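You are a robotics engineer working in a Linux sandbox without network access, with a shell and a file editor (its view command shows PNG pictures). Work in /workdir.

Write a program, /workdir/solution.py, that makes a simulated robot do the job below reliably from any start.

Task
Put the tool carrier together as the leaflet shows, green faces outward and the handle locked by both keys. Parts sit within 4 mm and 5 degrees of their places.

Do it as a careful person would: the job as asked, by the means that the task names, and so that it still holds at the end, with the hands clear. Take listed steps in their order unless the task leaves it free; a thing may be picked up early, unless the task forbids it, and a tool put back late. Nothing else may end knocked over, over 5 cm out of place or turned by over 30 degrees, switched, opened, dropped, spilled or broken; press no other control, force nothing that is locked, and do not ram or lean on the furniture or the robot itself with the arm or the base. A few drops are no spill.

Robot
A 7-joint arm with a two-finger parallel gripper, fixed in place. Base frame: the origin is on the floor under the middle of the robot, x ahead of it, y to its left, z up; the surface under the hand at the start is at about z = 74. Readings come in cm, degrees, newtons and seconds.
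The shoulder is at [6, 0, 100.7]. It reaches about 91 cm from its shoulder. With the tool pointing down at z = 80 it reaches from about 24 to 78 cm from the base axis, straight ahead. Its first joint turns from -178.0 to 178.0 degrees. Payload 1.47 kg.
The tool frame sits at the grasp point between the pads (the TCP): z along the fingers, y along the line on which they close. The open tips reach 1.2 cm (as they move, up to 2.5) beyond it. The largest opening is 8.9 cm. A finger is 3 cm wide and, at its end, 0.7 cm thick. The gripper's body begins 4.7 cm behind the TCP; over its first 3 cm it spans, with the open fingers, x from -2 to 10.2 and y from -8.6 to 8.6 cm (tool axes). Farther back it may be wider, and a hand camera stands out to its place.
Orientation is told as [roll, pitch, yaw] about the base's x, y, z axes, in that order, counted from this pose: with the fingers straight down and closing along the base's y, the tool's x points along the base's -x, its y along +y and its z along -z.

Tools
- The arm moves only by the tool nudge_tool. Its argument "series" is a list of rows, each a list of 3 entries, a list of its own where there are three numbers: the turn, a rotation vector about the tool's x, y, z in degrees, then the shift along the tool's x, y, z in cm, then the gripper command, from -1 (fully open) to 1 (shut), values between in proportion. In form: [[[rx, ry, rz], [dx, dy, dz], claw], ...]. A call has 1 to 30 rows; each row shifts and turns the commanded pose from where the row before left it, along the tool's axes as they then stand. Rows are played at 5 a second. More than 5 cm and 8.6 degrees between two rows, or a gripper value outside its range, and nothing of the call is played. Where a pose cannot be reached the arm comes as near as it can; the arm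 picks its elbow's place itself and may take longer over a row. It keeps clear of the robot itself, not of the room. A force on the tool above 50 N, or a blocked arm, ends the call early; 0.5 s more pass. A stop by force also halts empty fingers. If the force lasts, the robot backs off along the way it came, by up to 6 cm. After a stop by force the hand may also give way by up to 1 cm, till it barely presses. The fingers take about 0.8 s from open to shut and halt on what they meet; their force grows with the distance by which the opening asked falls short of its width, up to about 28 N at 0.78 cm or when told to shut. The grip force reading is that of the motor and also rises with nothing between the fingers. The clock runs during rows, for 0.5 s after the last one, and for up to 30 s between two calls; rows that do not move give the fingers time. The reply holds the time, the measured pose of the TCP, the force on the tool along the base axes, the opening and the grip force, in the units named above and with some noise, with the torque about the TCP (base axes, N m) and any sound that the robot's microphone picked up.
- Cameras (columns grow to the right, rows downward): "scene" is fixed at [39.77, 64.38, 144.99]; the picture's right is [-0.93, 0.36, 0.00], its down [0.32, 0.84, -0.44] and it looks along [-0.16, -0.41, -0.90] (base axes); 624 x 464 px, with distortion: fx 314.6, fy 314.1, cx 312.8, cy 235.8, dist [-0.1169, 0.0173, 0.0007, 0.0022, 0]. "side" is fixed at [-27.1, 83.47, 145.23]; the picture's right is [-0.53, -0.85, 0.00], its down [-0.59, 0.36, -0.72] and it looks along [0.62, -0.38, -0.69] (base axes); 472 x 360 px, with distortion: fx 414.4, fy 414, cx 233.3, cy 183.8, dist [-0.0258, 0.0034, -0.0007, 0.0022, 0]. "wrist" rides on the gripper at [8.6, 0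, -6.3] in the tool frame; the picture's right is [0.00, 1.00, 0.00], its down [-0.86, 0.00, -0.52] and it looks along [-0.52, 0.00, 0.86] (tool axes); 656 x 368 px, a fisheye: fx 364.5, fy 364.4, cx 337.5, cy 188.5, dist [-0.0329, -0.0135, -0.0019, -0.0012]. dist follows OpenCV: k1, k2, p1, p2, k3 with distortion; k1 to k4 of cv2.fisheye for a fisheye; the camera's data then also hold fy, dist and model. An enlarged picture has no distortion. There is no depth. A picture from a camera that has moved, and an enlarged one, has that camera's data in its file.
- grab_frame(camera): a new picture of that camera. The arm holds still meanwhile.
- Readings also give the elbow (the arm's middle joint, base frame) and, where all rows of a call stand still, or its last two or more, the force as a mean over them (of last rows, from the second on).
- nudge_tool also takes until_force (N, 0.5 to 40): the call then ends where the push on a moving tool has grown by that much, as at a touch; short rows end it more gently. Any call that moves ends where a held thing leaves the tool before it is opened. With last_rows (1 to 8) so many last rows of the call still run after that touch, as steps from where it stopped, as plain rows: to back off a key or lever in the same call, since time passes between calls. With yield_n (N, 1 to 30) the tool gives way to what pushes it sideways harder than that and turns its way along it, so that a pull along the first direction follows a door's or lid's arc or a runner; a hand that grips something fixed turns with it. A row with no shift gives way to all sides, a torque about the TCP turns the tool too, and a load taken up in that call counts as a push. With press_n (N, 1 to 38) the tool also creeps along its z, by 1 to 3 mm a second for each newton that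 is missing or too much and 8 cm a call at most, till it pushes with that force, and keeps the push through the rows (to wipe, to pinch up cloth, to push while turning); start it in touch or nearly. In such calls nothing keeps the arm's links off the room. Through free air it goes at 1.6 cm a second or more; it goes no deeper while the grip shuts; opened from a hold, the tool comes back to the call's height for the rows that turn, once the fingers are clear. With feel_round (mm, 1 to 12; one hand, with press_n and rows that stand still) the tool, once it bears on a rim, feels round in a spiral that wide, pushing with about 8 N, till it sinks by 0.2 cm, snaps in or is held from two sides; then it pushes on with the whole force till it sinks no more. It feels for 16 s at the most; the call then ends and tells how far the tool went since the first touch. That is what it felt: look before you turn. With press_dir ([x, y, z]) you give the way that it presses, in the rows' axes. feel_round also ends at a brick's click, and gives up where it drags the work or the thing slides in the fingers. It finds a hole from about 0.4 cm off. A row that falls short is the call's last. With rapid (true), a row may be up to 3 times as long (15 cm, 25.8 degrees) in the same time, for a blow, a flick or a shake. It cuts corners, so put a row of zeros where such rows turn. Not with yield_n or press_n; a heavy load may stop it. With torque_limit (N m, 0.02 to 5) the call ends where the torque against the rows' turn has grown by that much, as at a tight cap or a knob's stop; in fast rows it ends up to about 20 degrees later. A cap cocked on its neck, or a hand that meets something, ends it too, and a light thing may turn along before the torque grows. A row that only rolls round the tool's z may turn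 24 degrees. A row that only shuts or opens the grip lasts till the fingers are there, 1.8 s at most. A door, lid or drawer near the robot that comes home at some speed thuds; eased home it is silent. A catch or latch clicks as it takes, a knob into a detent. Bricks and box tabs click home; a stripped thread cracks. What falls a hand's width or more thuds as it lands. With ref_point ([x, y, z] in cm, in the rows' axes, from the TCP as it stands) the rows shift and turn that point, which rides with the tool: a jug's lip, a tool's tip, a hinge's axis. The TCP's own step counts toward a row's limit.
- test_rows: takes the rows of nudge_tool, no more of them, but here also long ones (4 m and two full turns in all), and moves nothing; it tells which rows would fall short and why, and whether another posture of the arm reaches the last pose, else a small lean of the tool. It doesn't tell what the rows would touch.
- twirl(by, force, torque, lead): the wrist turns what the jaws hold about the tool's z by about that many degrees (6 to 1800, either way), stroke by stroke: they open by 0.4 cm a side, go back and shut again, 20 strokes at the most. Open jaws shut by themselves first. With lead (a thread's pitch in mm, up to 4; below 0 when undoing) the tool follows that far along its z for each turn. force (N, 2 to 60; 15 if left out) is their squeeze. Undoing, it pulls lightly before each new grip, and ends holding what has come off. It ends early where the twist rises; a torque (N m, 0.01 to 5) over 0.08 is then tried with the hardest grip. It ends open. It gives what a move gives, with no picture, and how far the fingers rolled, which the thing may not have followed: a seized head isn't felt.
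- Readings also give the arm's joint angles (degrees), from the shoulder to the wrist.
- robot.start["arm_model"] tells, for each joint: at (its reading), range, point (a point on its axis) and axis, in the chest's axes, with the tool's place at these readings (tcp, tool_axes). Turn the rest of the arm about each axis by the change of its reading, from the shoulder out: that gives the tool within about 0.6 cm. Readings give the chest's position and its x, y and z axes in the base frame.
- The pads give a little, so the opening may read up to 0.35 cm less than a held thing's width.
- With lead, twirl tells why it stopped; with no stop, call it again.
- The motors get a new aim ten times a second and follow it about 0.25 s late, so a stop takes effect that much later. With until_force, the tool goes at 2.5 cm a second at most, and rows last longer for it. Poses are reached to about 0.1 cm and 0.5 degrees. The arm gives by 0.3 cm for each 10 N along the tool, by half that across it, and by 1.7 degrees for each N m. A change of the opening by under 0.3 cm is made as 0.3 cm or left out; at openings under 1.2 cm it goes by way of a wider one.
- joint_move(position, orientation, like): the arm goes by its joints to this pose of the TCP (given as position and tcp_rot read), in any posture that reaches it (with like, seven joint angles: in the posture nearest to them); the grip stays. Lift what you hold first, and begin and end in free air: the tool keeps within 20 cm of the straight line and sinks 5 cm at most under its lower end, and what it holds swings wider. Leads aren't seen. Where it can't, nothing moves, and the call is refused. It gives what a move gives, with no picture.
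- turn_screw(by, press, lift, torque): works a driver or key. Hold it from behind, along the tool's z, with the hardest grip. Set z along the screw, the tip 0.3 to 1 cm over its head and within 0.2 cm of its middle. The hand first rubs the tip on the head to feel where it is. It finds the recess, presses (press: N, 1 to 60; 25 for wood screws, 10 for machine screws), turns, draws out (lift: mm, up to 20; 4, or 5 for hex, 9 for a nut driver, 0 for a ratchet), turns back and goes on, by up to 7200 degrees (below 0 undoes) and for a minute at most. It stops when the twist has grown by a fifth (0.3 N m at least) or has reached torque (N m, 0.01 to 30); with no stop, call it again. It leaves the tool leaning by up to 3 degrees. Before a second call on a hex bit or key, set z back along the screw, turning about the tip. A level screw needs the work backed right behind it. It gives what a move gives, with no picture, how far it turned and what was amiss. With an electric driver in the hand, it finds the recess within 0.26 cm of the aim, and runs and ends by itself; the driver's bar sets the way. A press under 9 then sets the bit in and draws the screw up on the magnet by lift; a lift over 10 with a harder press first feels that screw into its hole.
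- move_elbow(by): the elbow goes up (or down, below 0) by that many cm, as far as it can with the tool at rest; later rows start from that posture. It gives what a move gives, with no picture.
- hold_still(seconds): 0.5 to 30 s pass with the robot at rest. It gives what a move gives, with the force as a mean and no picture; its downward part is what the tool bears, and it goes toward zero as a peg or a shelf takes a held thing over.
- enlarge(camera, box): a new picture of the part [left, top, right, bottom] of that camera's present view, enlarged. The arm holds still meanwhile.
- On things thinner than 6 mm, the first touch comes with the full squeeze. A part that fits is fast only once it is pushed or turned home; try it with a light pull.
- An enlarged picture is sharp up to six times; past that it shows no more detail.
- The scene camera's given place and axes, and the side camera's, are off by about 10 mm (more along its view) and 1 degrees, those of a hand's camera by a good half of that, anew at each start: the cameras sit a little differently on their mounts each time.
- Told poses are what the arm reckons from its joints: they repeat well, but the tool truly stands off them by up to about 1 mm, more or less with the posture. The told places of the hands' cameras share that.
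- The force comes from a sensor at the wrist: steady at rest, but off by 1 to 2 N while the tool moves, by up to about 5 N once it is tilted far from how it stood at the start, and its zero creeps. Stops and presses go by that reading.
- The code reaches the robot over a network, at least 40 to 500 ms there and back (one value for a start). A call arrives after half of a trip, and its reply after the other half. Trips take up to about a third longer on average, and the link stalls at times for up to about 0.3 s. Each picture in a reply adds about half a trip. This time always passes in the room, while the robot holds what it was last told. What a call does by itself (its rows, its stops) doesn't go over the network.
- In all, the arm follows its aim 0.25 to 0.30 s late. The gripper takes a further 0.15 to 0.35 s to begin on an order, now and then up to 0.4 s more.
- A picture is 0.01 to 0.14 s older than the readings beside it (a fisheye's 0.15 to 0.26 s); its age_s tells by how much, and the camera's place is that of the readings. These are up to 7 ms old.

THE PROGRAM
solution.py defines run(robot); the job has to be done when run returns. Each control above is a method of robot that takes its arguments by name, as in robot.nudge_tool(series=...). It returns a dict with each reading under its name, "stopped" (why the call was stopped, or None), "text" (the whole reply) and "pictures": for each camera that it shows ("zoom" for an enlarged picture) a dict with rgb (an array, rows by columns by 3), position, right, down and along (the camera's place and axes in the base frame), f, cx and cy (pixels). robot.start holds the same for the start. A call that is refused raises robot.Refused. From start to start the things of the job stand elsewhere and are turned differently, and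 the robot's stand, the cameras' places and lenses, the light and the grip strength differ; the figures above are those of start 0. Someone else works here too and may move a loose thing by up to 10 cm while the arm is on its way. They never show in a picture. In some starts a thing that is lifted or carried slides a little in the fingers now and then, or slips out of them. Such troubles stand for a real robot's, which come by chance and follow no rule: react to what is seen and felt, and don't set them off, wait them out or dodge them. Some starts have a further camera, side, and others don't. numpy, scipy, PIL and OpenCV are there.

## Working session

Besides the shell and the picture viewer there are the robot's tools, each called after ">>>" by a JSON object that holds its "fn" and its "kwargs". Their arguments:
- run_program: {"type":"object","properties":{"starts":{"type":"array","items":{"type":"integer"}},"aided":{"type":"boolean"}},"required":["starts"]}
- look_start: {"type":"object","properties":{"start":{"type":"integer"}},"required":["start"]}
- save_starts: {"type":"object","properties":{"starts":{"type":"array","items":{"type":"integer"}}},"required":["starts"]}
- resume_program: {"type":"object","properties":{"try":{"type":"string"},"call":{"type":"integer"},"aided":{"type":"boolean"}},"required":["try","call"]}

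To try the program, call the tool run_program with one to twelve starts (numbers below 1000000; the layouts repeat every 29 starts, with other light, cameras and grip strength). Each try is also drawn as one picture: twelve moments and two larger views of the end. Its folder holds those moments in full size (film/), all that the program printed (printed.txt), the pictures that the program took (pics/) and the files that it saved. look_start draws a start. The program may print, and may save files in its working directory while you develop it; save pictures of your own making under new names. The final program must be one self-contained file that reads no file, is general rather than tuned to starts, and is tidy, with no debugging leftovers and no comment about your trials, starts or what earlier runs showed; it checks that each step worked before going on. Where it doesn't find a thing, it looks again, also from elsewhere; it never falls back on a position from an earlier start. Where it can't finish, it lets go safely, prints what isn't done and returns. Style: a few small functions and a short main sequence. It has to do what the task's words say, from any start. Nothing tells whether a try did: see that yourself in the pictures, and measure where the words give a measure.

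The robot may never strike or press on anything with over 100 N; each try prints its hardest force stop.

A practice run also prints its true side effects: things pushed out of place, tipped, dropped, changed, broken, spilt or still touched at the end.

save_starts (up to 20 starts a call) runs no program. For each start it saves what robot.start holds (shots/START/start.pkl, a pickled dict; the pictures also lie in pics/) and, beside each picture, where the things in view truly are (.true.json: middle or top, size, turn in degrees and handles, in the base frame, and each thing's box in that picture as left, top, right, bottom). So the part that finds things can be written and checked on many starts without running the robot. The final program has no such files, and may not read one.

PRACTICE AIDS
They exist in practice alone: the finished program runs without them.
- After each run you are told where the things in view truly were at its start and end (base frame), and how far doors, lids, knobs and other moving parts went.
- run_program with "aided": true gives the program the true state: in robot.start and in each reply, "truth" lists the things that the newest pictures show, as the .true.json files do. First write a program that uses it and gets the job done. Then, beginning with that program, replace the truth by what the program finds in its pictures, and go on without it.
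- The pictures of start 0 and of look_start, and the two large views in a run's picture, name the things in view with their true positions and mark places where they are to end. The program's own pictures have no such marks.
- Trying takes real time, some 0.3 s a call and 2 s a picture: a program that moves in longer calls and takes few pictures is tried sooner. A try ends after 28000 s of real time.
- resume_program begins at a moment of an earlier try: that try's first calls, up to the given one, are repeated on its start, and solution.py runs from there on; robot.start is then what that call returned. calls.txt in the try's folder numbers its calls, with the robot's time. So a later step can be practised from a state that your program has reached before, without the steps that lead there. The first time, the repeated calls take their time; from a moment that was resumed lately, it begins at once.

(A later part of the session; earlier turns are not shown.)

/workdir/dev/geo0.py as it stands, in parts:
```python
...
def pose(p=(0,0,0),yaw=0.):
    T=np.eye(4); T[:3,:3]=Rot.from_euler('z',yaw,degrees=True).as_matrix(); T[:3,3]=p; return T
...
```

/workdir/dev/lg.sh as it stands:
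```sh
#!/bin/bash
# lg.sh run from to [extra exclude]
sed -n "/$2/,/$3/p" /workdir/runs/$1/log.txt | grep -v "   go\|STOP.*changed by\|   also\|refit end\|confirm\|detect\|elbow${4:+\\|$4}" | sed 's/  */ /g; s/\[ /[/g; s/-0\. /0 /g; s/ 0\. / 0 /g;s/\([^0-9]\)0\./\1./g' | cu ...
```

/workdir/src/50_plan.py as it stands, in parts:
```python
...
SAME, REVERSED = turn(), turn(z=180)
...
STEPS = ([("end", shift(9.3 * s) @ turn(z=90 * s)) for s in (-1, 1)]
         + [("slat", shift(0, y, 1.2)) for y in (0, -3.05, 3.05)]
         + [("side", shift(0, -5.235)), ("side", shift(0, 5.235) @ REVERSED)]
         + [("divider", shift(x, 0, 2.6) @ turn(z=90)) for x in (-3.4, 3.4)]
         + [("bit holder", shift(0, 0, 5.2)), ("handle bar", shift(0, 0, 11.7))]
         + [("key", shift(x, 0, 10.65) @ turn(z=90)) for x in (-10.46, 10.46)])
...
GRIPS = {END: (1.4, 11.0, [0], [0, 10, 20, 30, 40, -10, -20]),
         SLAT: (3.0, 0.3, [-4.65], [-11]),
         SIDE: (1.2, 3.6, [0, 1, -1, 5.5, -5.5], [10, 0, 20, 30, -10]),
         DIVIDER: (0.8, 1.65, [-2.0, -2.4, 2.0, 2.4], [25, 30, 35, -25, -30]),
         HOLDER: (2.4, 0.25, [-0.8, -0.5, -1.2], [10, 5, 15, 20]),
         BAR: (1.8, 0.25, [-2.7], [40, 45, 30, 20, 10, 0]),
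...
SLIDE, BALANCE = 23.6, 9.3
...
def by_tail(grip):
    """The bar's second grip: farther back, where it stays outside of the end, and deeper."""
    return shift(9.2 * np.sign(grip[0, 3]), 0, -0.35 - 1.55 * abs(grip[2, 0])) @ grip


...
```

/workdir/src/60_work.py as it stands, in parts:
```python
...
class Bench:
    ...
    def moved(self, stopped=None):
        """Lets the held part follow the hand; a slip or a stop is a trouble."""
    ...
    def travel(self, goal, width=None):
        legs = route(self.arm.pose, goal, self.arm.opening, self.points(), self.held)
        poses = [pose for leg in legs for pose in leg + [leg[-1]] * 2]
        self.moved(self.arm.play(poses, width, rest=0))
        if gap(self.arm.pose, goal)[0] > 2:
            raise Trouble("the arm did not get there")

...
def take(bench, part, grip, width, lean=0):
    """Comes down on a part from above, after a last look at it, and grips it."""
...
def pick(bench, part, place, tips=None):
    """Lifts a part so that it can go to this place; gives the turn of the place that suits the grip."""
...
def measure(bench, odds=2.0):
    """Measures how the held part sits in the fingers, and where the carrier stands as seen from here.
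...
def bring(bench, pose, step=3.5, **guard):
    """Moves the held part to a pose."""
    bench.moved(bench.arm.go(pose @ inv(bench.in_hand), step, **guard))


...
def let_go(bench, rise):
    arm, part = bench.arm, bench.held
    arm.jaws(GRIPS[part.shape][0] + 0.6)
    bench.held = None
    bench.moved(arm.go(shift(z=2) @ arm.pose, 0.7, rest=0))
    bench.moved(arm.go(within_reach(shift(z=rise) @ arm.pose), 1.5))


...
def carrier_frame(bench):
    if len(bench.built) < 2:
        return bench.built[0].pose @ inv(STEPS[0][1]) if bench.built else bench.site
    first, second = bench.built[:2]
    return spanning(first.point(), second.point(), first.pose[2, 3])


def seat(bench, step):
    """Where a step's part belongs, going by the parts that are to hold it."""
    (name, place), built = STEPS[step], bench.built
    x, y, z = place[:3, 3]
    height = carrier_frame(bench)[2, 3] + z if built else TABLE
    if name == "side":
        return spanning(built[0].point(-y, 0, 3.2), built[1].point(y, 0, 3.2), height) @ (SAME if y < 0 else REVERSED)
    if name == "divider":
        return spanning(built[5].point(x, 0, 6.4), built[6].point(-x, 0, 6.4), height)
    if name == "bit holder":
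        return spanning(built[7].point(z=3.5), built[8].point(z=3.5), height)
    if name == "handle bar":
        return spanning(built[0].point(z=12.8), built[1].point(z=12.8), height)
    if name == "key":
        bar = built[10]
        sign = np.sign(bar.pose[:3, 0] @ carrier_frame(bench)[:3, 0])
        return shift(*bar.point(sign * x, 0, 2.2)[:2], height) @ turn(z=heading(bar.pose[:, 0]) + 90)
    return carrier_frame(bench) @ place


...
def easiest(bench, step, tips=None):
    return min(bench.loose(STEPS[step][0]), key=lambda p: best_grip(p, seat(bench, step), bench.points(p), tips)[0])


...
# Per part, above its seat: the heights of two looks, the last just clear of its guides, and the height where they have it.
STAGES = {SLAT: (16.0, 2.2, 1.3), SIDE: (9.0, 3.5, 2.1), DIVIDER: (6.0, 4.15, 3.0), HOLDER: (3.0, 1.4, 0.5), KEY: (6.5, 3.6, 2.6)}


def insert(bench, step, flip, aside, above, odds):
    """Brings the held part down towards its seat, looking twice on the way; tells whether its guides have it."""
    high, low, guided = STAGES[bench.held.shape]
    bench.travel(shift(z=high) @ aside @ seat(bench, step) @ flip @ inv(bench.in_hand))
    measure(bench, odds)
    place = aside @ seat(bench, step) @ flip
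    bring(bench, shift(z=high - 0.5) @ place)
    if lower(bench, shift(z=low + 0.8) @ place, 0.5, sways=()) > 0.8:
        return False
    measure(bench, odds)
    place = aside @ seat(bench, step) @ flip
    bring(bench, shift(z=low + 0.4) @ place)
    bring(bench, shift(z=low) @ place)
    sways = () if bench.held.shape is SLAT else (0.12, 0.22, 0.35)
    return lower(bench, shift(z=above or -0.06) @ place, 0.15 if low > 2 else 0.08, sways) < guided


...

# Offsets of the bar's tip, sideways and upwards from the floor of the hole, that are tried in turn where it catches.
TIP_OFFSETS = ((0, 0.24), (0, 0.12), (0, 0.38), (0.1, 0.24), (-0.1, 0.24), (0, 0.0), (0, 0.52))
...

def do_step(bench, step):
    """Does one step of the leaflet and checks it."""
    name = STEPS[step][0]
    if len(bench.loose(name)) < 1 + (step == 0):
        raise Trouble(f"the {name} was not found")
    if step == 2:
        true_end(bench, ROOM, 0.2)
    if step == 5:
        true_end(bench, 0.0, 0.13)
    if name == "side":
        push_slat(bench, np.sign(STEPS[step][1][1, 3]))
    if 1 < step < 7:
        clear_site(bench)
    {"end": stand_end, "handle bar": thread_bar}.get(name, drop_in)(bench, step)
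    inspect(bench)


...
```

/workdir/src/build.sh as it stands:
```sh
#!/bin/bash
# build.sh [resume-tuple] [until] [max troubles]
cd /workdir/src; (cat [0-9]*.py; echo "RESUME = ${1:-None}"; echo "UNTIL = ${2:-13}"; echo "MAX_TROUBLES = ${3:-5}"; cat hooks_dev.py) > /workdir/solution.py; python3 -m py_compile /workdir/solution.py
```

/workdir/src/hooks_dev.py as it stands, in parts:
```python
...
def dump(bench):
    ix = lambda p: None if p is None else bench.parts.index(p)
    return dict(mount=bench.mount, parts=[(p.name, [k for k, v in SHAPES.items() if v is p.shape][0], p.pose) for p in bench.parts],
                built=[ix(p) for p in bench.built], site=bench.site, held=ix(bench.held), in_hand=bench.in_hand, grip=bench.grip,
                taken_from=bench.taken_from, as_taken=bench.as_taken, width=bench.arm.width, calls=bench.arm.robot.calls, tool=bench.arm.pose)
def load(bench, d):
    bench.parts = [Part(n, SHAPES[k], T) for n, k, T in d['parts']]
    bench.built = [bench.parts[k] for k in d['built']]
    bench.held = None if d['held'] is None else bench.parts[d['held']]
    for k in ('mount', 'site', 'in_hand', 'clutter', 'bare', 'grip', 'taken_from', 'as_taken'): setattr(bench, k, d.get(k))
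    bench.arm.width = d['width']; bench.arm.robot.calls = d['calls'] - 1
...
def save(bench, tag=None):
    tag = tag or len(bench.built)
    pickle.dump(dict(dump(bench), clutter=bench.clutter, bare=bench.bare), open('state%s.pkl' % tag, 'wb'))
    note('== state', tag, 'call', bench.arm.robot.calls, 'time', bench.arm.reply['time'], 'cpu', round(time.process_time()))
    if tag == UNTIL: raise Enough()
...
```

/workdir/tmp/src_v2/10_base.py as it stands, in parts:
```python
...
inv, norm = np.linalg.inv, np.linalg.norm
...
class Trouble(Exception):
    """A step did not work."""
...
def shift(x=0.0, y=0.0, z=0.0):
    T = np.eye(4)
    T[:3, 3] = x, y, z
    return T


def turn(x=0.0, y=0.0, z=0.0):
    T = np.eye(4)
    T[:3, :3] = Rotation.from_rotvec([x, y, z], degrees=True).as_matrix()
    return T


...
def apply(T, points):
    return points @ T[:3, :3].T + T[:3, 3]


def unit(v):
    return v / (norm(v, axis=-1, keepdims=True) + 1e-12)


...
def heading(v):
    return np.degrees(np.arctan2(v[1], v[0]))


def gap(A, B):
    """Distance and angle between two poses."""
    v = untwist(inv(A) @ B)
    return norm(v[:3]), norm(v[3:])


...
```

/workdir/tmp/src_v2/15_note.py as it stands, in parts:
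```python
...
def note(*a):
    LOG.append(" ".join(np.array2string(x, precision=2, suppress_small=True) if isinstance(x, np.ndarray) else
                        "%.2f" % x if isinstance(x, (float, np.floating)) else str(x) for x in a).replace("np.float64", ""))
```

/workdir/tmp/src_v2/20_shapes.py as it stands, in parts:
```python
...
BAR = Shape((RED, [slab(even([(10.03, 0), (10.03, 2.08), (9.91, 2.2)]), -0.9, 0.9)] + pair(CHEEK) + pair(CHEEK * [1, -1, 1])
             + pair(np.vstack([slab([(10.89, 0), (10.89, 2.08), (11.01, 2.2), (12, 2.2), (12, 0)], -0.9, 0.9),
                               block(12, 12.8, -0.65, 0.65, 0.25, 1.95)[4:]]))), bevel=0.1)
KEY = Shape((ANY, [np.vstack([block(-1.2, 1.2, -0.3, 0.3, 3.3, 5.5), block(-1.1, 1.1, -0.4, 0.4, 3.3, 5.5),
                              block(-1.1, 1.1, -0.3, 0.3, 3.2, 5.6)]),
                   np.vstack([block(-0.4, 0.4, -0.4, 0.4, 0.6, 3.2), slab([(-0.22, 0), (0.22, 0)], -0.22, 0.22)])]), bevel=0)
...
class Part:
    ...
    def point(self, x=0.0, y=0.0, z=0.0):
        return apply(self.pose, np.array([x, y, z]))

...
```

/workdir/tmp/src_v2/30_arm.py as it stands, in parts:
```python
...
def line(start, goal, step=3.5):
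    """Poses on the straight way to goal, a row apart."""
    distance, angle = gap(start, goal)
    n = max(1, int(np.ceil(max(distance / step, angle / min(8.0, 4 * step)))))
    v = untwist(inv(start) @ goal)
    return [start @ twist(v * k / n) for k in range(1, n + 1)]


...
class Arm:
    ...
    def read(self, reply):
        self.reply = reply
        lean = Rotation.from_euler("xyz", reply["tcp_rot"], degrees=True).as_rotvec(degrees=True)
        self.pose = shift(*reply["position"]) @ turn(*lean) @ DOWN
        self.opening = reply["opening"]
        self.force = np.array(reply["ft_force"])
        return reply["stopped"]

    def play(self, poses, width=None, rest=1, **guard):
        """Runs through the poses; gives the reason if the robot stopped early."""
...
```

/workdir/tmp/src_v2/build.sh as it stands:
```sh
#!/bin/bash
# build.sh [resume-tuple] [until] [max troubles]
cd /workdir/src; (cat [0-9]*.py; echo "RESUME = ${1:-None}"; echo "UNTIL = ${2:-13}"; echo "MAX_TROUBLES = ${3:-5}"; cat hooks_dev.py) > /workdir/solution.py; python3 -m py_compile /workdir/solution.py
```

```bash
cd /workdir; cat > tmp/q.py <<'E'
import pickle,glob,sys,numpy as np
for run in ('028_start10','028_start8','028_start11','027_start6','027_start7'):
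    print(run)
    for f in sorted(glob.glob(f'runs/{run}/snap*.pkl')):
        d=pickle.load(open(f,'rb'))
        if d['held'] is None and len(d['built'])>=10:
            for t in d['truth']:
                if t['name']=='handle bar' and t['centre'][2]>80: print(' ',f[-7:-4],d['what'],len(d['built']),t['centre'],t['tilt'],t['foot_top_z'],t.get('size'))
E
python3 tmp/q.py; dev/lg.sh 028_start8 "== state 10" "zzzz" "measure\|slide\|sight\|grip" | head -120
```

```text
028_start10
  051 sight 10 [40.6, -26.4, 86.8] 0 [85.6, 87.9] [25.6, 1.8, 2.2]
  061 inspect 10 [40.4, -26.6, 86.8] 0 [85.6, 87.9] [25.6, 1.8, 2.2]
  062 sight 10 [40.4, -26.6, 86.8] 0 [85.6, 87.9] [25.6, 1.8, 2.2]
  072 inspect 10 [40.5, -26.6, 86.8] 0 [85.6, 87.9] [25.6, 1.8, 2.2]
  073 sight 10 [40.5, -26.6, 86.8] 0 [85.6, 87.9] [25.6, 1.8, 2.2]
  083 inspect 10 [40.4, -26.5, 86.8] 0 [85.6, 87.9] [25.6, 1.8, 2.2]
  084 sight 10 [40.4, -26.5, 86.8] 0 [85.6, 87.9] [25.6, 1.8, 2.2]
028_start8
  052 sight 10 [59.8, 22.3, 86.8] 0 [85.7, 87.9] [25.6, 1.8, 2.2]
  062 inspect 10 [59.8, 22.2, 86.8] 0 [85.6, 87.9] [25.6, 1.8, 2.2]
  063 sight 10 [59.8, 22.2, 86.8] 0 [85.6, 87.9] [25.6, 1.8, 2.2]
  073 inspect 10 [59.8, 22.4, 86.8] 0 [85.6, 87.9] [25.6, 1.8, 2.2]
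  074 sight 10 [59.8, 22.4, 86.8] 0 [85.6, 87.9] [25.6, 1.8, 2.2]
  086 inspect 11 [57.7, 31.9, 86.8] 0 [85.7, 87.9] [25.6, 1.8, 2.2]
  087 sight 11 [57.7, 31.9, 86.8] 0 [85.7, 87.9] [25.6, 1.8, 2.2]
  090 inspect 12 [57.7, 31.7, 86.8] 0 [85.7, 87.9] [25.6, 1.8, 2.2]
  091 sight 12 [57.7, 31.7, 86.8] 0 [85.7, 87.9] [25.6, 1.8, 2.2]
  097 inspect 12 [57.7, 32.0, 86.8] 0 [85.7, 87.9] [25.6, 1.8, 2.2]
  098 sight 12 [57.7, 32.0, 86.8] 0 [85.7, 87.9] [25.6, 1.8, 2.2]
  101 inspect 13 [57.7, 31.9, 86.8] 0 [85.7, 87.9] [25.6, 1.8, 2.2]
028_start11
  051 sight 10 [41.8, 31.8, 86.8] 0 [85.6, 87.9] [25.6, 1.8, 2.2]
  062 inspect 10 [41.6, 32.1, 86.8] 0 [85.6, 87.9] [25.6, 1.8, 2.2]
  063 sight 10 [41.6, 32.1, 86.8] 0 [85.6, 87.9] [25.6, 1.8, 2.2]
  073 inspect 10 [41.5, 31.9, 86.8] 0 [85.6, 87.9] [25.6, 1.8, 2.2]
  074 sight 10 [41.5, 31.9, 86.8] 0 [85.6, 87.9] [25.6, 1.8, 2.2]
  086 inspect 11 [47.7, 24.5, 86.8] 0 [85.7, 87.9] [25.6, 1.8, 2.2]
  087 sight 11 [47.7, 24.5, 86.8] 0 [85.7, 87.9] [25.6, 1.8, 2.2]
  090 inspect 12 [47.7, 24.4, 86.8] 0 [85.7, 87.9] [25.6, 1.8, 2.2]
  091 sight 12 [47.7, 24.4, 86.8] 0 [85.7, 87.9] [25.6, 1.8, 2.2]
  094 inspect 13 [47.7, 24.4, 86.8] 0 [85.7, 87.9] [25.6, 1.8, 2.2]
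027_start6
  056 inspect 11 [55.3, -11.4, 86.8] 0 [85.7, 87.9] [25.6, 1.8, 2.2]
  057 sight 11 [55.3, -11.4, 86.8] 0 [85.7, 87.9] [25.6, 1.8, 2.2]
  060 inspect 12 [55.3, -11.4, 86.8] 0 [85.7, 87.9] [25.6, 1.8, 2.2]
  061 sight 12 [55.3, -11.4, 86.8] 0 [85.7, 87.9] [25.6, 1.8, 2.2]
  064 inspect 13 [55.3, -11.4, 86.8] 0 [85.7, 87.9] [25.6, 1.8, 2.2]
027_start7
  055 inspect 11 [43.0, 26.7, 86.8] 0 [85.7, 87.9] [25.6, 1.8, 2.2]
  056 sight 11 [43.0, 26.7, 86.8] 0 [85.7, 87.9] [25.6, 1.8, 2.2]
  059 inspect 12 [43.0, 26.7, 86.8] 0 [85.7, 87.9] [25.6, 1.8, 2.2]
  060 sight 12 [43.0, 26.7, 86.8] 0 [85.7, 87.9] [25.6, 1.8, 2.2]
  063 inspect 13 [43.0, 26.7, 86.8] 0 [85.7, 87.9] [25.6, 1.8, 2.2]
== state 10 call 301 time 651.30 cpu 34
pick handle bar 11.44 [-4.49 0 3.13] 45.00 2.70 0 [89.49 73.8 77.14 -48.61 -33.76 -29.76]
 truth handle bar [-.14 .07 -.02] tilt 0 z [. .05]
 bar 23.61 21.40 False 0
 truth handle bar [-.14 .05 -.04] tilt 0 z [-.03 -.05]
 bar 21.70 21.40 True 1
 truth handle bar [-.16 .05 -.05] tilt 0 z [.01 -.01]
 bar 21.71 21.40 True 2
 truth handle bar [-.16 .06 -.01] tilt 0 z [.01 -.02]
 bar 21.36 15.00 False 2
 truth handle bar [-.11 .14 -.03] tilt 0 z [-.11 .05]
 bar 15.05 9.30 False 2
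 truth handle bar [-.13 .13 -.08] tilt 1 z [-.17 .11]
 truth handle bar [.02 .2 .17] tilt 0 z [.08 .17]
 bar 9.53 4.60 False 0
 truth handle bar [.01 .15 .26] tilt 1 z [.1 .32]
 bar 4.58 2.80 False 0
 truth handle bar [.03 .13 .25] tilt 1 z [.09 .31]
 bar 3.91 2.80 True 1
 truth handle bar [.03 .14 .13] tilt 0 z [.11 .15]
 bar 3.56 2.80 True 2
 truth handle bar [.04 .16 .07] tilt 1 z [.16 .09]
 bar 3.68 2.80 True 3
 truth handle bar [.09 .02 .29] tilt 1 z [.13 .44]
 bar 4.23 2.80 True 4
 truth handle bar [.07 .07 .22] tilt 1 z [.06 .37]
 bar 4.10 2.80 True 5
 truth handle bar [.04 .15 .23] tilt 0 z [.15 .3 ]
 bar 3.23 2.80 True 6
 truth handle bar [.04 .13 .09] tilt 2 z [.04 .14]
TROUBLE 10 the handle bar catches in a hole
== state T1 call 359 time 765.70 cpu 40
tour 2 call 402
mount [.01 .37 .71 -.14 -.08 .27] 14
 refit bit holder 19.00 23.00 4 8 [-.01 -.02 .1 0 .68 .24] 
 inspect bit holder .73 moved [-.01 .02 -.01 .01 0 -.41] off [.03 -.01 .01 -.01 .05 .65] #62
== state 10 call 406 time 863.90 cpu 44
 truth handle bar [.04 .21 .24] tilt 0 z [.44 -.07]
 bar 9.65 4.60 False 0
 truth handle bar [0 .12 .16] tilt 1 z [.13 .19]
 bar 4.60 2.80 False 0
 truth handle bar [-.01 .17 .18] tilt 0 z [.26 .11]
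 bar 3.32 2.80 True 1
 truth handle bar [.02 .15 -.05] tilt 2 z [-.38 .28]
 bar 4.00 2.80 True 2
 truth handle bar [.01 .04 .06] tilt 1 z [-.02 .05]
 bar 3.97 2.80 True 3
 truth handle bar [-.06 .16 .05] tilt 1 z [-.2 .19]
 bar 3.99 2.80 True 4
 truth handle bar [-.02 .1 .05] tilt 2 z [-.19 .2 ]
 bar 4.17 2.80 True 5
 truth handle bar [-.03 .07 .01] tilt 2 z [-.48 .49]
 bar 3.99 2.80 True 6
 truth handle bar [. .11 .11] tilt 0 z [.31 -.09]
TROUBLE 10 the handle bar catches in a hole
== state T2 call 436 time 916.00 cpu 48
tour 3 call 479
mount [.05 .35 .74 -.16 -.11 .3 ] 14
 refit bit holder 5.00 9.00 4.40 9.40 [-.01 -.01 .14 -.01 -3.1 -.23] 
 inspect bit holder .67 moved [-.04 -.01 0 .03 -.01 .17] off [.02 -.01 .01 -.04 .07 .76] #73
== state 10 call 483 time 1016.20 cpu 52
 truth handle bar [-.08 .19 .18] tilt 0 z [.4 -.15]
 bar 9.54 4.60 False 0
 truth handle bar [-.03 .21 .19] tilt 1 z [.23 .15]
 bar 4.66 2.80 False 0
 truth handle bar [.01 .04 .18] tilt 0 z [.25 .11]
 bar 3.28 2.80 True 1
 truth handle bar [-.01 .08 .1 ] tilt 2 z [-.24 .34]
 bar 4.06 2.80 True 2
 truth handle bar [-.03 .05 .05] tilt 0 z [.22 -.12]
 bar 3.29 2.80 True 3
 truth handle bar [-.01 .04 .08] tilt 0 z [.23 -.07]
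 bar 3.30 2.80 True 4
 truth handle bar [-.12 .08 .18] tilt 1 z [.16 .29]
 bar 3.92 2.80 True 5
 truth handle bar [.01 .08 .15] tilt 1 z [-.12 .43]
 bar 3.98 2.80 True 6
 truth handle bar [.01 .03 .07] tilt 0 z [.39 -.15]
 bar 2.83 1.40 False 6
 truth handle bar [0 .07 .07] tilt 0 z [.39 -.25]
 bar 1.40 .00 False 6
 truth handle bar [.01 .12 .11] tilt 0 z [.33 -.22]
 refit handle bar 7.40 11.80 12.35 18.40 [.16 -.07 .11 .08 1.73 .58] 
 inspect handle bar .75 moved [-.23 .02 .11 -.13 .08 -.37] off [-.14 .02 .04 -.04 -1.47 -.5 ] #86
== state 11 call 524 time 1094.60 cpu 58
pick key .96 [.35 0 7.2 ] 8.00 1.70 0 [57.46 42.62 81.71 84.47 7.97 -.77]
 refit key 74.30 93.00 62.81 84.00 [.12 .01 -.1 .02 4.35 0 ] 
 truth handle key [.12 -.06 0 ] tilt 1 z [0 -.01]
 lower [.01 .02 -.01 -.03 .04 -.15] [-.5 .1 -.6]
 refit key 4 8 5.00 9.00 [.13 0 -.19 0 .57 0 ] 
 truth handle key [.07 -.02 .01] tilt 1 z [.01 0 ]
 lower [-.03 -.06 .1 -.04 .05 -.12] [-.6 .1 -.2]
 refit key 14.33 20.00 24.00 31.60 [.01 .06 -.19 -.24 2.2 .08] 
 inspect key .72 moved [.02 0 -.03 .17 -.12 1.71] off [.13 .17 -.02 .17 -.12 1.23] #90
== state 12 call 546 time 1138.50 cpu 60
pick key .82 [. 0 7.01] .00 2.80 0 [57.33 47.34 81.52 88.74 0 0 ]
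 refit key 4 8 5.00 9.40 [.09 0 -.11 0 .31 0 ] 
 truth handle key [.13 0 .01] tilt 0 z [.01 .01]
 lower [-.02 .01 -.03 -.11 .14 -.18] [-.4 0 -.6]
 refit key 4 8 4.94 9.80 [.07 0 -.08 0 .26 0 ] 
 truth handle key [.1 -.04 .04] tilt 0 z [.04 .03]
 lower [-.1 -.12 4.41 -.21 .53 -.07] [.1 .2 .1]
 wriggle [-.02 -.05 4.38 -.21 .63 -.07] [-.8 0 4.2]
 lower [-.03 -.07 4.39 -.31 .93 -.07] [.3 -.1 .4]
 wriggle [-.07 -.08 4.38 -.42 1.13 .03] [.5 0 4.3]
 lower [-.04 -.1 4.38 -.32 .93 .03] [.2 0 .4]
 wriggle [-.18 -.04 4.37 -.42 1.43 .03] [1.3 .5 3.5]
 lower [-.15 -.09 4.42 -.52 1.83 .04] [-.1 -.2 .3]
 refit key 22.00 52.00 31.66 56.20 [-.11 0 -.06 0 -1.81 0 ] TAKEN
 truth handle key [.04 -.07 .17] tilt 2 z [.08 .14]
 lower [.05 .03 -.04 .21 -.12 .01] [-.5 0 -.4]
 refit key 11.00 52.00 32.53 55.00 [-.06 0 -.11 0 -1.43 0 ] TAKEN
 truth handle key [-.03 -.02 .2 ] tilt 1 z [.2 .19]
 lower [-.05 -.1 4.26 -.3 .28 .02] [.3 -.1 0 ]
 wriggle [.09 -.17 4.28 -.4 .28 .13] [-.4 -.2 4.3]
 lower [.12 -.14 4.28 -.5 .38 .13] [-.4 -.4 .9]
 wriggle [.08 -.15 4.28 -.7 .48 .24] [.2 -.1 4.1]
 lower [.08 -.15 4.28 -.7 .58 .24] [-.3 -.1 .8]
 wriggle [.1 -.12 3.97 -.9 .58 .24] [.1 .5 -.5]
 lower [.07 -.12 3.15 -.9 .58 .24] [-.5 .3 .2]
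```

```bash
cd /workdir; ls shots | head -3; python3 - <<'E'
import pickle,glob,numpy as np
d=pickle.load(open(sorted(glob.glob('shots/*/start.pkl'))[0],'rb'))
m=d['arm_model']
print({k:v for k,v in m.items() if k!='joints'})
for j in m['joints']: print(j)
# slips seen so far
for f in sorted(glob.glob('runs/*/calls.pkl')):
    log=pickle.load(open(f,'rb'))
    for i,(k,a,r) in enumerate(log):
        if r.get('stopped') and 'left the tool' in r['stopped']:
            print(f[5:-10],i+1,r['position'],r['stopped'][:18],'thud' in r['text'])
E
```

```text
0
1
10
{'at': [71.3, 1.66, 0.82, 89.52, 0.0, 88.84, -107.89], 'range': [[-175.0, 175.0], [-116.0, 118.0], [-175.0, 175.0], [-3.0, 181.0], [-175.0, 175.0], [-95.0, 178.0], [-175.0, 175.0]], 'point': [[6.0, 0.0, 0.0], [6.0, 0.0, 0.0], [6.27, 0.81, 29.29], [7.88, 5.8, 29.14], [18.45, 38.54, 36.17], [18.45, 38.54, 36.17], [20.78, 45.77, 26.47]], 'axis': [[0.0, 0.0, 1.0], [-0.9472, 0.3206, 0.0], [0.0093, 0.0275, 0.9996], [-0.9517, 0.3071, 0.0004], [0.3071, 0.9515, -0.0207], [-0.9517, 0.3071, 0.0005], [-0.0006, -0.0003, -1.0]], 'slides': [False, False, False, False, False, False, False], 'tcp': [20.77, 45.77, 11.49], 'tool_axes': [[-1.0, 0.0, 0.0006], [0.0, 1.0, -0.0003], [-0.0006, -0.0003, -1.0]]}Traceback (most recent call last):
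  File "<stdin>", line 5, in <module>
KeyError: 'joints'
```

View /workdir/runs/028_start1/film.png

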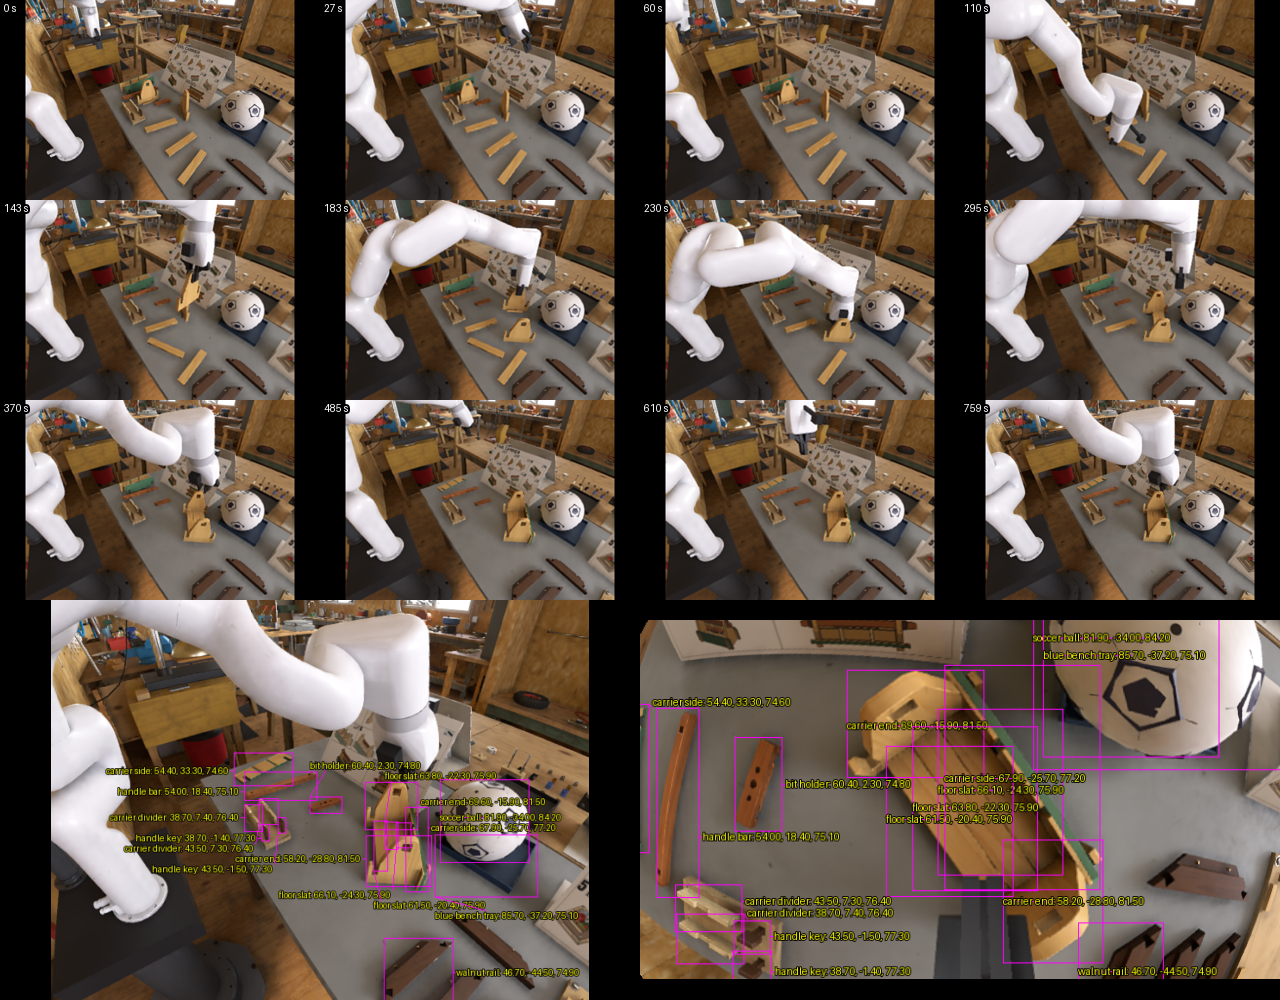

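```bash
cd /workdir; cp -r src tmp/src_v3; python3 - <<'E'
import pickle,glob,numpy as np
for f in sorted(glob.glob('runs/*/calls.pkl')):
    log=pickle.load(open(f,'rb'))
    for i,(k,a,r) in enumerate(log):
        if r.get('stopped') and 'left the tool' in r['stopped']:
            print(f[5:-10],i+1,r['position'],r['stopped'][:18],'thud' in r['text'])
E
python3 - <<'E'
import re
p='/workdir/src/60_work.py'; s=open(p).read()
a=s.index('# Offsets of the bar\'s tip'); b=s.index('def do_step')
s=s[:a]+'''# Offsets of the bar's tip, sideways and upwards, that are tried in turn where it catches.
TIP_OFFSETS = ((0, 0), (0, 0.13), (0, -0.13), (0.13, 0), (-0.13, 0), (0, 0.28), (0, -0.28))
# How far the bar is from its place when it enters the first hole, and the second.
MOUTHS = 22.0, 3.4


def slide_bar(bench, back, length, aside, gently):
    """Shifts the held bar aside and slides it on by this length; tells whether something holds it back."""
    arm, before = bench.arm, bench.arm.force
    aim = shift(*aside - back * (aside @ back + 0.12 * np.sign(length))) @ arm.aim
    goal = shift(*-back * (length + (aim - arm.pose)[:3, 3] @ back)) @ aim
    stopped = arm.play([aim] + line(aim, goal, 0.1 if gently else 0.3), rest=3, until_force=2.2 if gently else 5)
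    bench.moved()
    note("  slide", length, aside, "force", (arm.force - before) @ back, arm.force - before, bench.arm.reply["torque"], bool(stopped))
    return bool(stopped) or (arm.force - before) @ back > 1.2


def line_up(bench, home, short, offset, push):
    """Points the held bar along its way, about the first hole once it is in that; gives the shift that is left over."""
    bar, tail, (y, z) = bench.held, np.sign(bench.grip[0, 3]), offset
    if short > MOUTHS[0] - 0.45:
        spot = np.array([-12 * tail, 0, 1.1])
        goal = apply(home, spot + [tail * short, y, z])
    else:
        spot = np.array([tail * (BALANCE - short), 0, 1.1])
        goal = bar.point(*spot) + np.clip(0.04 * push, -0.2, 0.2)
        home = home @ turn(0, 6 * z * tail, -6 * y * tail)
    if short > MOUTHS[1] and max(norm(goal - bar.point(*spot)) / 0.15, gap(home, bar.pose)[1] / 0.45) > 1:
        bring(bench, shift(*goal - apply(home, spot)) @ home, 0.4, rest=3)
    return np.clip(goal - bar.point(*spot), -0.15, 0.15)


def feed_bar(bench, mouth, stops):
    """Slides the held bar from stop to stop; where it catches at the mouth of a hole, it is drawn back and tried aside."""
    arm, bar, tail = bench.arm, bench.held, np.sign(bench.grip[0, 3])
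    caught, catches, free = False, 0, arm.force
    for _ in range(20):
        measure(bench)
        home = seat(bench, len(bench.built))
        home = home @ (SAME if home[:3, 0] @ bar.pose[:3, 0] > 0 else REVERSED)
        back, short = tail * home[:3, 0], tail * (inv(home) @ bar.pose)[0, 3]
        if abs(short - stops[-1]) < 0.12:
            bar.pose = home @ shift(tail * short, 0, -0.04)
            return
        if caught and -0.45 < short - mouth < 1.25:
            catches += 1
            if catches == len(TIP_OFFSETS):
                break
            slide_bar(bench, back, short - mouth - 1.3, np.zeros(3), False)
            short = mouth + 1.3
        stop = next((stop for stop in stops if stop < short - 0.3), stops[-1])
        note("  bar", short, stop, caught, catches, arm.force - free)
        aside = line_up(bench, home, short, TIP_OFFSETS[catches], arm.force - free)
        free = arm.force if short > MOUTHS[0] else free
        caught = slide_bar(bench, back, tail * (inv(home) @ bar.pose)[0, 3] - stop, aside, short > mouth > stop)
    raise Trouble("the handle bar catches in a hole")


def thread_bar(bench, step):
    """Feeds the bar into the first end until it balances there, then takes it by its tail and feeds it home."""
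    bar = easiest(bench, step)
    if bar.pose[2, 3] < seat(bench, step)[2, 3] - 1:
        flip = pick(bench, bar, seat(bench, step))
        bench.travel(seat(bench, step) @ flip @ shift(np.sign(bench.grip[0, 3]) * SLIDE) @ inv(bench.in_hand))
        feed_bar(bench, MOUTHS[0], (21.3, 15.0, BALANCE))
        bench.grip = by_tail(bench.grip)
        let_go(bench, 2)
    take(bench, bar, bench.grip, GRIPS[BAR][0] + 2)
    feed_bar(bench, MOUTHS[1], (4.7, 2.7, 1.3, 0.0))
    bench.built.append(bar)
    let_go(bench, 3)


'''+s[b:]
s=s.replace('''        bar = built[10]
        sign = np.sign(bar.pose[:3, 0] @ carrier_frame(bench)[:3, 0])
        return shift(*bar.point(sign * x, 0, 2.2)[:2], height) @ turn(z=heading(bar.pose[:, 0]) + 90)
''','''        bar, end = built[10], built[int(x > 0)]
        slot = bar.point(x * np.sign(bar.pose[:3, 0] @ carrier_frame(bench)[:3, 0]), 0, 2.2)
        return shift(*(slot + end.point(0, -1.16, 13.9))[:2] / 2, height) @ turn(z=heading(bar.pose[:, 0]) + 90)
''')
s=s.replace('''KEY: (6.5, 3.6, 2.6)}
''','''KEY: (6.5, 3.4, 2.6)}
''')
s=s.replace('''def insert(bench, step, flip, aside, above, odds):
    """Brings the held part down towards its seat, looking twice on the way; tells whether its guides have it."""
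    high, low, guided = STAGES[bench.held.shape]
    bench.travel(shift(z=high) @ aside @ seat(bench, step) @ flip @ inv(bench.in_hand))
    measure(bench, odds)
    place = aside @ seat(bench, step) @ flip
''','''def insert(bench, step, flip, aside, above, odds):
    """Brings the held part down towards its seat, looking twice on the way; tells whether its guides have it."""
    high, low, guided = STAGES[bench.held.shape]
    past_end = shift(*0.3 * (bench.held.shape is KEY) * unit(STEPS[step][1][0, 3] * carrier_frame(bench)[:3, 0]))
    bench.travel(shift(z=high) @ aside @ seat(bench, step) @ flip @ inv(bench.in_hand))
    measure(bench, odds)
    place = past_end @ aside @ seat(bench, step) @ flip
''')
open(p,'w').write(s)
p='/workdir/src/hooks_dev.py'; s=open(p).read()
s=s.replace('''    pickle.dump(dict(dump(bench), clutter''','''    if not os.path.exists('state%s.pkl' % tag): pickle.dump(dict(dump(bench), clutter''')
open(p,'w').write(s)
E
src/build.sh None 13 3
```

```text
026_start6 214 [54.91, 11.73, 79.29] stopped in row 1:  False
027_start11 471 [-5.39, 59.17, 79.46] stopped in row 25: False
027_start4 97 [36.66, 4.55, 79.45] stopped in row 5:  False
027_start4 168 [34.62, -6.06, 79.88] stopped in row 5:  False
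027_start4 369 [53.83, 9.24, 97.27] stopped in row 12: True
028_start1 210 [55.99, 20.05, 95.17] stopped in row 9:  True
028_start4 99 [36.65, 4.51, 89.5] stopped in row 4:  False
028_start4 289 [47.6, 5.3, 90.27] stopped in row 23: False
```

>>> {"fn": "run_program", "kwargs": {"starts": [8,10,11,12,14], "aided": true}}

```text
start 8: the program ran to its end; ended at 1092 s after 525 calls; force stops 0; side effects: tt handle is still touched; picture: runs/029_start8/film.png
truly, at the start (base frame, cm): carrier end middle [31.3, 64.5, 81.5], turned -76.0 degrees; carrier end middle [59.7, 35.5, 81.5], turned -102.0 degrees; floor slat middle [40.4, 44.9, 74.7], turned 114.0 degrees; floor slat middle [45.7, 28.3, 74.7], turned -114.0 degrees; floor slat middle [49.8, 17.0, 74.7], turned 42.0 degrees; carrier side middle [21.7, 67.5, 77.2], turned 44.0 degrees; carrier divider middle [21.6, 41.5, 76.4], turned 52.0 degrees; handle key middle [28.5, 36.0, 77.3], turned 52.0 degrees; carrier side middle [14.8, 70.4, 77.2], turned -123.0 degrees; carrier divider middle [24.5, 45.2, 76.4], turned 52.0 degrees; handle key middle [31.5, 39.8, 77.3], turned 52.0 degrees; bit holder middle [49.7, 49.8, 74.8], turned -37.0 degrees; handle bar middle [10.0, 76.6, 75.1], turned 41.0 degrees
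truly, at the end (base frame, cm): carrier end middle [55.7, 40.6, 81.5], turned -78.0 degrees; carrier end middle [59.3, 23.6, 81.5], turned 102.0 degrees; floor slat middle [54.6, 31.4, 75.9], turned 102.0 degrees; floor slat middle [60.5, 32.6, 75.9], turned -78.0 degrees; floor slat middle [57.6, 32.0, 75.9], turned -78.0 degrees; carrier side middle [62.7, 33.1, 77.2], turned 102.0 degrees; carrier divider middle [58.3, 28.7, 78.5], turned 102.0 degrees; handle key middle [28.5, 36.0, 77.3], turned 52.0 degrees; carrier side middle [52.4, 30.9, 77.2], turned -78.0 degrees; carrier divider middle [56.8, 35.4, 78.5], turned 102.0 degrees; handle key middle [31.5, 39.8, 77.3], turned 52.0 degrees; bit holder middle [57.6, 32.0, 80.0], turned -78.0 degrees; handle bar middle [58.2, 28.9, 86.8], turned 102.0 degrees; walnut rail middle [61.0, 12.1, 74.9], turned 44.0 degrees; walnut rail middle [66.6, 6.5, 74.9], turned 46.0 degrees; walnut rail middle [77.9, 17.8, 74.9], turned -44.0 degrees
truly, parts that move: third grey pliers jaw turns from 0 (shut) to 28 (open) degrees: 13.1 at the start, 13.1 to 13.1 on the way, 13.1 at the end
Step 11: the handle bar catches in a hole.
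Step 11: the handle bar catches in a hole.
Step 11: the handle bar catches in a hole.

start 10: the program ran to its end; ended at 1140 s after 530 calls; force stops 0; side effects: tt handle is still touched; picture: runs/029_start10/film.png
truly, at the start (base frame, cm): carrier end middle [55.3, 20.0, 81.5], turned -84.0 degrees; carrier end middle [55.5, -22.0, 81.5], turned -164.0 degrees; floor slat middle [56.5, 3.5, 74.7], turned 18.0 degrees; floor slat middle [42.2, -17.1, 74.7], turned -22.0 degrees; floor slat middle [38.6, -31.6, 74.7], turned 172.0 degrees; carrier side middle [48.8, 28.5, 77.2], turned -7.0 degrees; carrier divider middle [33.4, 9.0, 76.4], turned 24.0 degrees; handle key middle [36.9, 0.9, 77.3], turned 24.0 degrees; carrier side middle [46.7, 33.5, 77.2], turned 180.0 degrees; carrier divider middle [37.8, 10.9, 76.4], turned 24.0 degrees; handle key middle [41.3, 2.8, 77.3], turned 24.0 degrees; bit holder middle [59.2, -5.6, 74.8], turned -27.0 degrees; handle bar middle [59.9, 39.5, 75.1], turned 12.0 degrees; slotted stand middle [36.6, 7.7, 74.9], turned -66.0 degrees
truly, at the end (base frame, cm): carrier end middle [55.5, 10.2, 81.5], turned -84.0 degrees; carrier end middle [57.2, -7.1, 81.5], turned 96.0 degrees; floor slat middle [59.2, 1.9, 75.9], turned 96.0 degrees; floor slat middle [53.2, 1.3, 75.9], turned 96.0 degrees; floor slat middle [56.2, 1.6, 75.9], turned 96.0 degrees; carrier side middle [61.5, 2.1, 77.2], turned 96.0 degrees; carrier divider middle [56.6, -1.8, 78.6], turned -84.0 degrees; handle key middle [36.9, 0.9, 77.3], turned 24.0 degrees; carrier side middle [51.1, 1.1, 77.2], turned -84.0 degrees; carrier divider middle [56.0, 5.0, 78.5], turned 96.0 degrees; handle key middle [41.3,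 2.8, 77.3], turned 24.0 degrees; bit holder middle [56.3, 1.6, 80.0], turned -85.0 degrees; handle bar middle [56.0, 4.8, 86.8], turned -84.0 degrees; slotted stand middle [36.6, 7.7, 74.9], turned -66.0 degrees; carrier leaflet middle [81.9, 8.4, 87.3], turned -85.0 degrees
truly, parts that move: third grey pliers jaw turns from 0 (shut) to 28 (open) degrees: 13.1 at the start, 13.1 to 13.1 on the way, 13.1 at the end
Step 11: the handle bar catches in a hole.
Step 11: the handle bar catches in a hole.
Step 11: the handle bar catches in a hole.

start 11: the program ran to its end; ended at 1239 s after 515 calls; force stops 0; side effects: tt handle is still touched; picture: runs/029_start11/film.png
truly, at the start (base frame, cm): carrier end middle [31.9, 58.0, 81.5], turned -42.0 degrees; carrier end middle [57.8, 36.0, 81.5], turned -139.0 degrees; floor slat middle [36.2, 44.1, 74.7], turned 126.0 degrees; floor slat middle [47.3, 27.0, 74.7], turned 64.0 degrees; floor slat middle [56.7, 49.0, 74.7], turned -60.0 degrees; carrier side middle [18.1, 60.1, 77.2], turned 52.0 degrees; carrier divider middle [18.7, 42.0, 76.4], turned 56.0 degrees; handle key middle [25.9, 37.0, 77.3], turned 56.0 degrees; carrier side middle [19.9, 72.5, 77.2], turned -133.0 degrees; carrier divider middle [21.4, 45.9, 76.4], turned 56.0 degrees; handle key middle [28.6, 40.9, 77.3], turned 56.0 degrees; bit holder middle [41.5, 53.0, 74.8], turned 142.0 degrees; handle bar middle [4.5, 68.7, 75.1], turned 43.0 degrees; slotted stand middle [22.0, 42.6, 74.9], turned -34.0 degrees
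truly, at the end (base frame, cm): carrier end middle [54.5, 17.1, 81.5], turned 130.0 degrees; carrier end middle [43.2, 30.3, 81.5], turned -50.0 degrees; floor slat middle [51.1, 25.7, 75.9], turned 130.0 degrees; floor slat middle [48.8, 23.8, 75.9], turned -50.0 degrees; floor slat middle [46.5, 21.8, 75.9], turned 130.0 degrees; carrier side middle [44.8, 20.3, 77.2], turned -50.0 degrees; carrier divider middle [46.7, 26.3, 78.5], turned 130.0 degrees; handle key middle [25.9, 36.9, 77.3], turned 56.0 degrees; carrier side middle [52.8, 27.1, 77.2], turned 130.0 degrees; carrier divider middle [51.0, 21.1, 78.5], turned 130.0 degrees; handle key middle [28.6, 40.9, 77.3], turned 56.0 degrees; bit holder middle [48.8, 23.7, 80.0], turned 130.0 degrees; handle bar middle [46.3, 26.8, 86.7], turned -49.0 degrees; slotted stand middle [22.0, 42.5, 74.9], turned -34.0 degrees; walnut rail middle [61.0, 12.1, 74.9], turned 44.0 degrees; carrier leaflet middle [54.1, 77.3, 87.3], turned -50.0 degrees
Step 11: the handle bar catches in a hole.
Step 11: the handle bar catches in a hole.
Step 11: the handle bar catches in a hole.

start 12: the program ran to its end; ended at 1140 s after 529 calls; force stops 0; side effects: tt handle is still touched; picture: runs/029_start12/film.png
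truly, at the start (base frame, cm): carrier end middle [32.0, 56.3, 81.5], turned -41.0 degrees; carrier end middle [63.8, 29.9, 81.5], turned -132.0 degrees; floor slat middle [47.0, 23.3, 74.7], turned -139.0 degrees; floor slat middle [40.1, 48.9, 74.7], turned 5.0 degrees; floor slat middle [54.4, 17.6, 74.7], turned 41.0 degrees; carrier side middle [23.9, 63.1, 77.2], turned 46.0 degrees; carrier divider middle [27.5, 37.7, 76.4], turned 49.0 degrees; handle key middle [34.1, 31.9, 77.3], turned 49.0 degrees; carrier side middle [17.7, 65.5, 77.2], turned -129.0 degrees; carrier divider middle [30.7, 41.3, 76.4], turned 49.0 degrees; handle key middle [37.3, 35.5, 77.3], turned 49.0 degrees; bit holder middle [56.0, 10.6, 74.8], turned -146.0 degrees; handle bar middle [14.4, 70.5, 75.1], turned 48.0 degrees; slotted stand middle [30.9, 37.9, 74.9], turned -41.0 degrees
truly, at the end (base frame, cm): carrier end middle [51.7, 40.7, 81.5], turned 130.0 degrees; carrier end middle [40.6, 54.0, 81.5], turned -50.0 degrees; floor slat middle [43.9, 45.4, 75.9], turned -50.0 degrees; floor slat middle [46.2, 47.3, 75.9], turned 130.0 degrees; floor slat middle [48.5, 49.2, 75.9], turned -50.0 degrees; carrier side middle [42.2, 44.0, 77.2], turned -50.0 degrees; carrier divider middle [44.0, 49.9, 78.5], turned 130.0 degrees; handle key middle [34.1, 31.9, 77.3], turned 48.0 degrees; carrier side middle [50.2, 50.7, 77.2], turned 130.0 degrees; carrier divider middle [48.4, 44.8, 78.5], turned 130.0 degrees; handle key middle [37.3, 35.5, 77.3], turned 48.0 degrees; bit holder middle [46.2, 47.4, 80.0], turned 130.0 degrees; handle bar middle [48.4, 44.9, 86.8], turned -50.0 degrees; soccer ball middle [77.8, 34.2, 84.2], turned -53.0 degrees; slotted stand middle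 [30.9, 38.0, 74.9], turned -42.0 degrees; blue bench tray middle [83.2, 34.9, 75.1], turned -40.0 degrees
Step 11: the handle bar catches in a hole.
Step 11: the handle bar catches in a hole.
Step 11: the handle bar catches in a hole.

start 14: the program ran to its end; ended at 897 s after 402 calls; force stops 0; side effects: none; picture: runs/029_start14/film.png
truly, at the start (base frame, cm): carrier end middle [38.7, 56.7, 81.5], turned -65.0 degrees; carrier end middle [65.0, 24.8, 81.5], turned -132.0 degrees; floor slat middle [57.2, 9.8, 74.7], turned 70.0 degrees; floor slat middle [56.3, 37.2, 74.7], turned 42.0 degrees; floor slat middle [49.5, 18.6, 74.7], turned 65.0 degrees; carrier side middle [25.2, 57.8, 77.2], turned 53.0 degrees; carrier divider middle [33.5, 30.3, 76.4], turned 74.0 degrees; handle key middle [42.0, 27.9, 77.3], turned 74.0 degrees; carrier side middle [21.9, 63.2, 77.2], turned -126.0 degrees; carrier divider middle [34.8, 34.9, 76.4], turned 74.0 degrees; handle key middle [43.3, 32.6, 77.3], turned 74.0 degrees; bit holder middle [49.4, 53.3, 74.8], turned 21.0 degrees; handle bar middle [16.9, 66.1, 75.1], turned 43.0 degrees; slotted stand middle [36.5, 32.0, 74.9], turned -16.0 degrees; walnut rail middle [68.0, 5.1, 74.9], turned 44.0 degrees
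truly, at the end (base frame, cm): carrier end middle [48.8, 45.6, 81.5], turned 134.0 degrees; carrier end middle [36.7, 57.9, 81.5], turned -46.0 degrees; floor slat middle [40.6, 49.6, 75.9], turned 134.0 degrees; floor slat middle [44.9, 53.8, 75.9], turned 134.0 degrees; floor slat middle [42.8, 51.7, 75.9], turned -46.0 degrees; carrier side middle [39.0, 48.1, 77.2], turned -46.0 degrees; carrier divider middle [40.4, 54.1, 78.5], turned 134.0 degrees; handle key middle [50.0, 44.2, 87.5], turned -45.0 degrees; carrier side middle [46.5, 55.4, 77.2], turned 134.0 degrees; carrier divider middle [45.1, 49.3, 78.5], turned 134.0 degrees; handle key middle [35.4, 59.3, 87.5], turned -46.0 degrees; bit holder middle [42.8, 51.7, 80.0], turned 134.0 degrees; handle bar middle [42.7, 51.7, 86.8], turned 134.0 degrees; slotted stand middle [36.5, 32.0, 74.9], turned -16.0 degrees; carrier leaflet middle [65.4, 63.7, 87.3], turned -46.0 degrees
truly, parts that move: third grey pliers jaw turns from 0 (shut) to 28 (open) degrees: 13.1 at the start, 13.1 to 13.1 on the way, 13.1 at the end
The tool carrier is together and its handle is locked.
```

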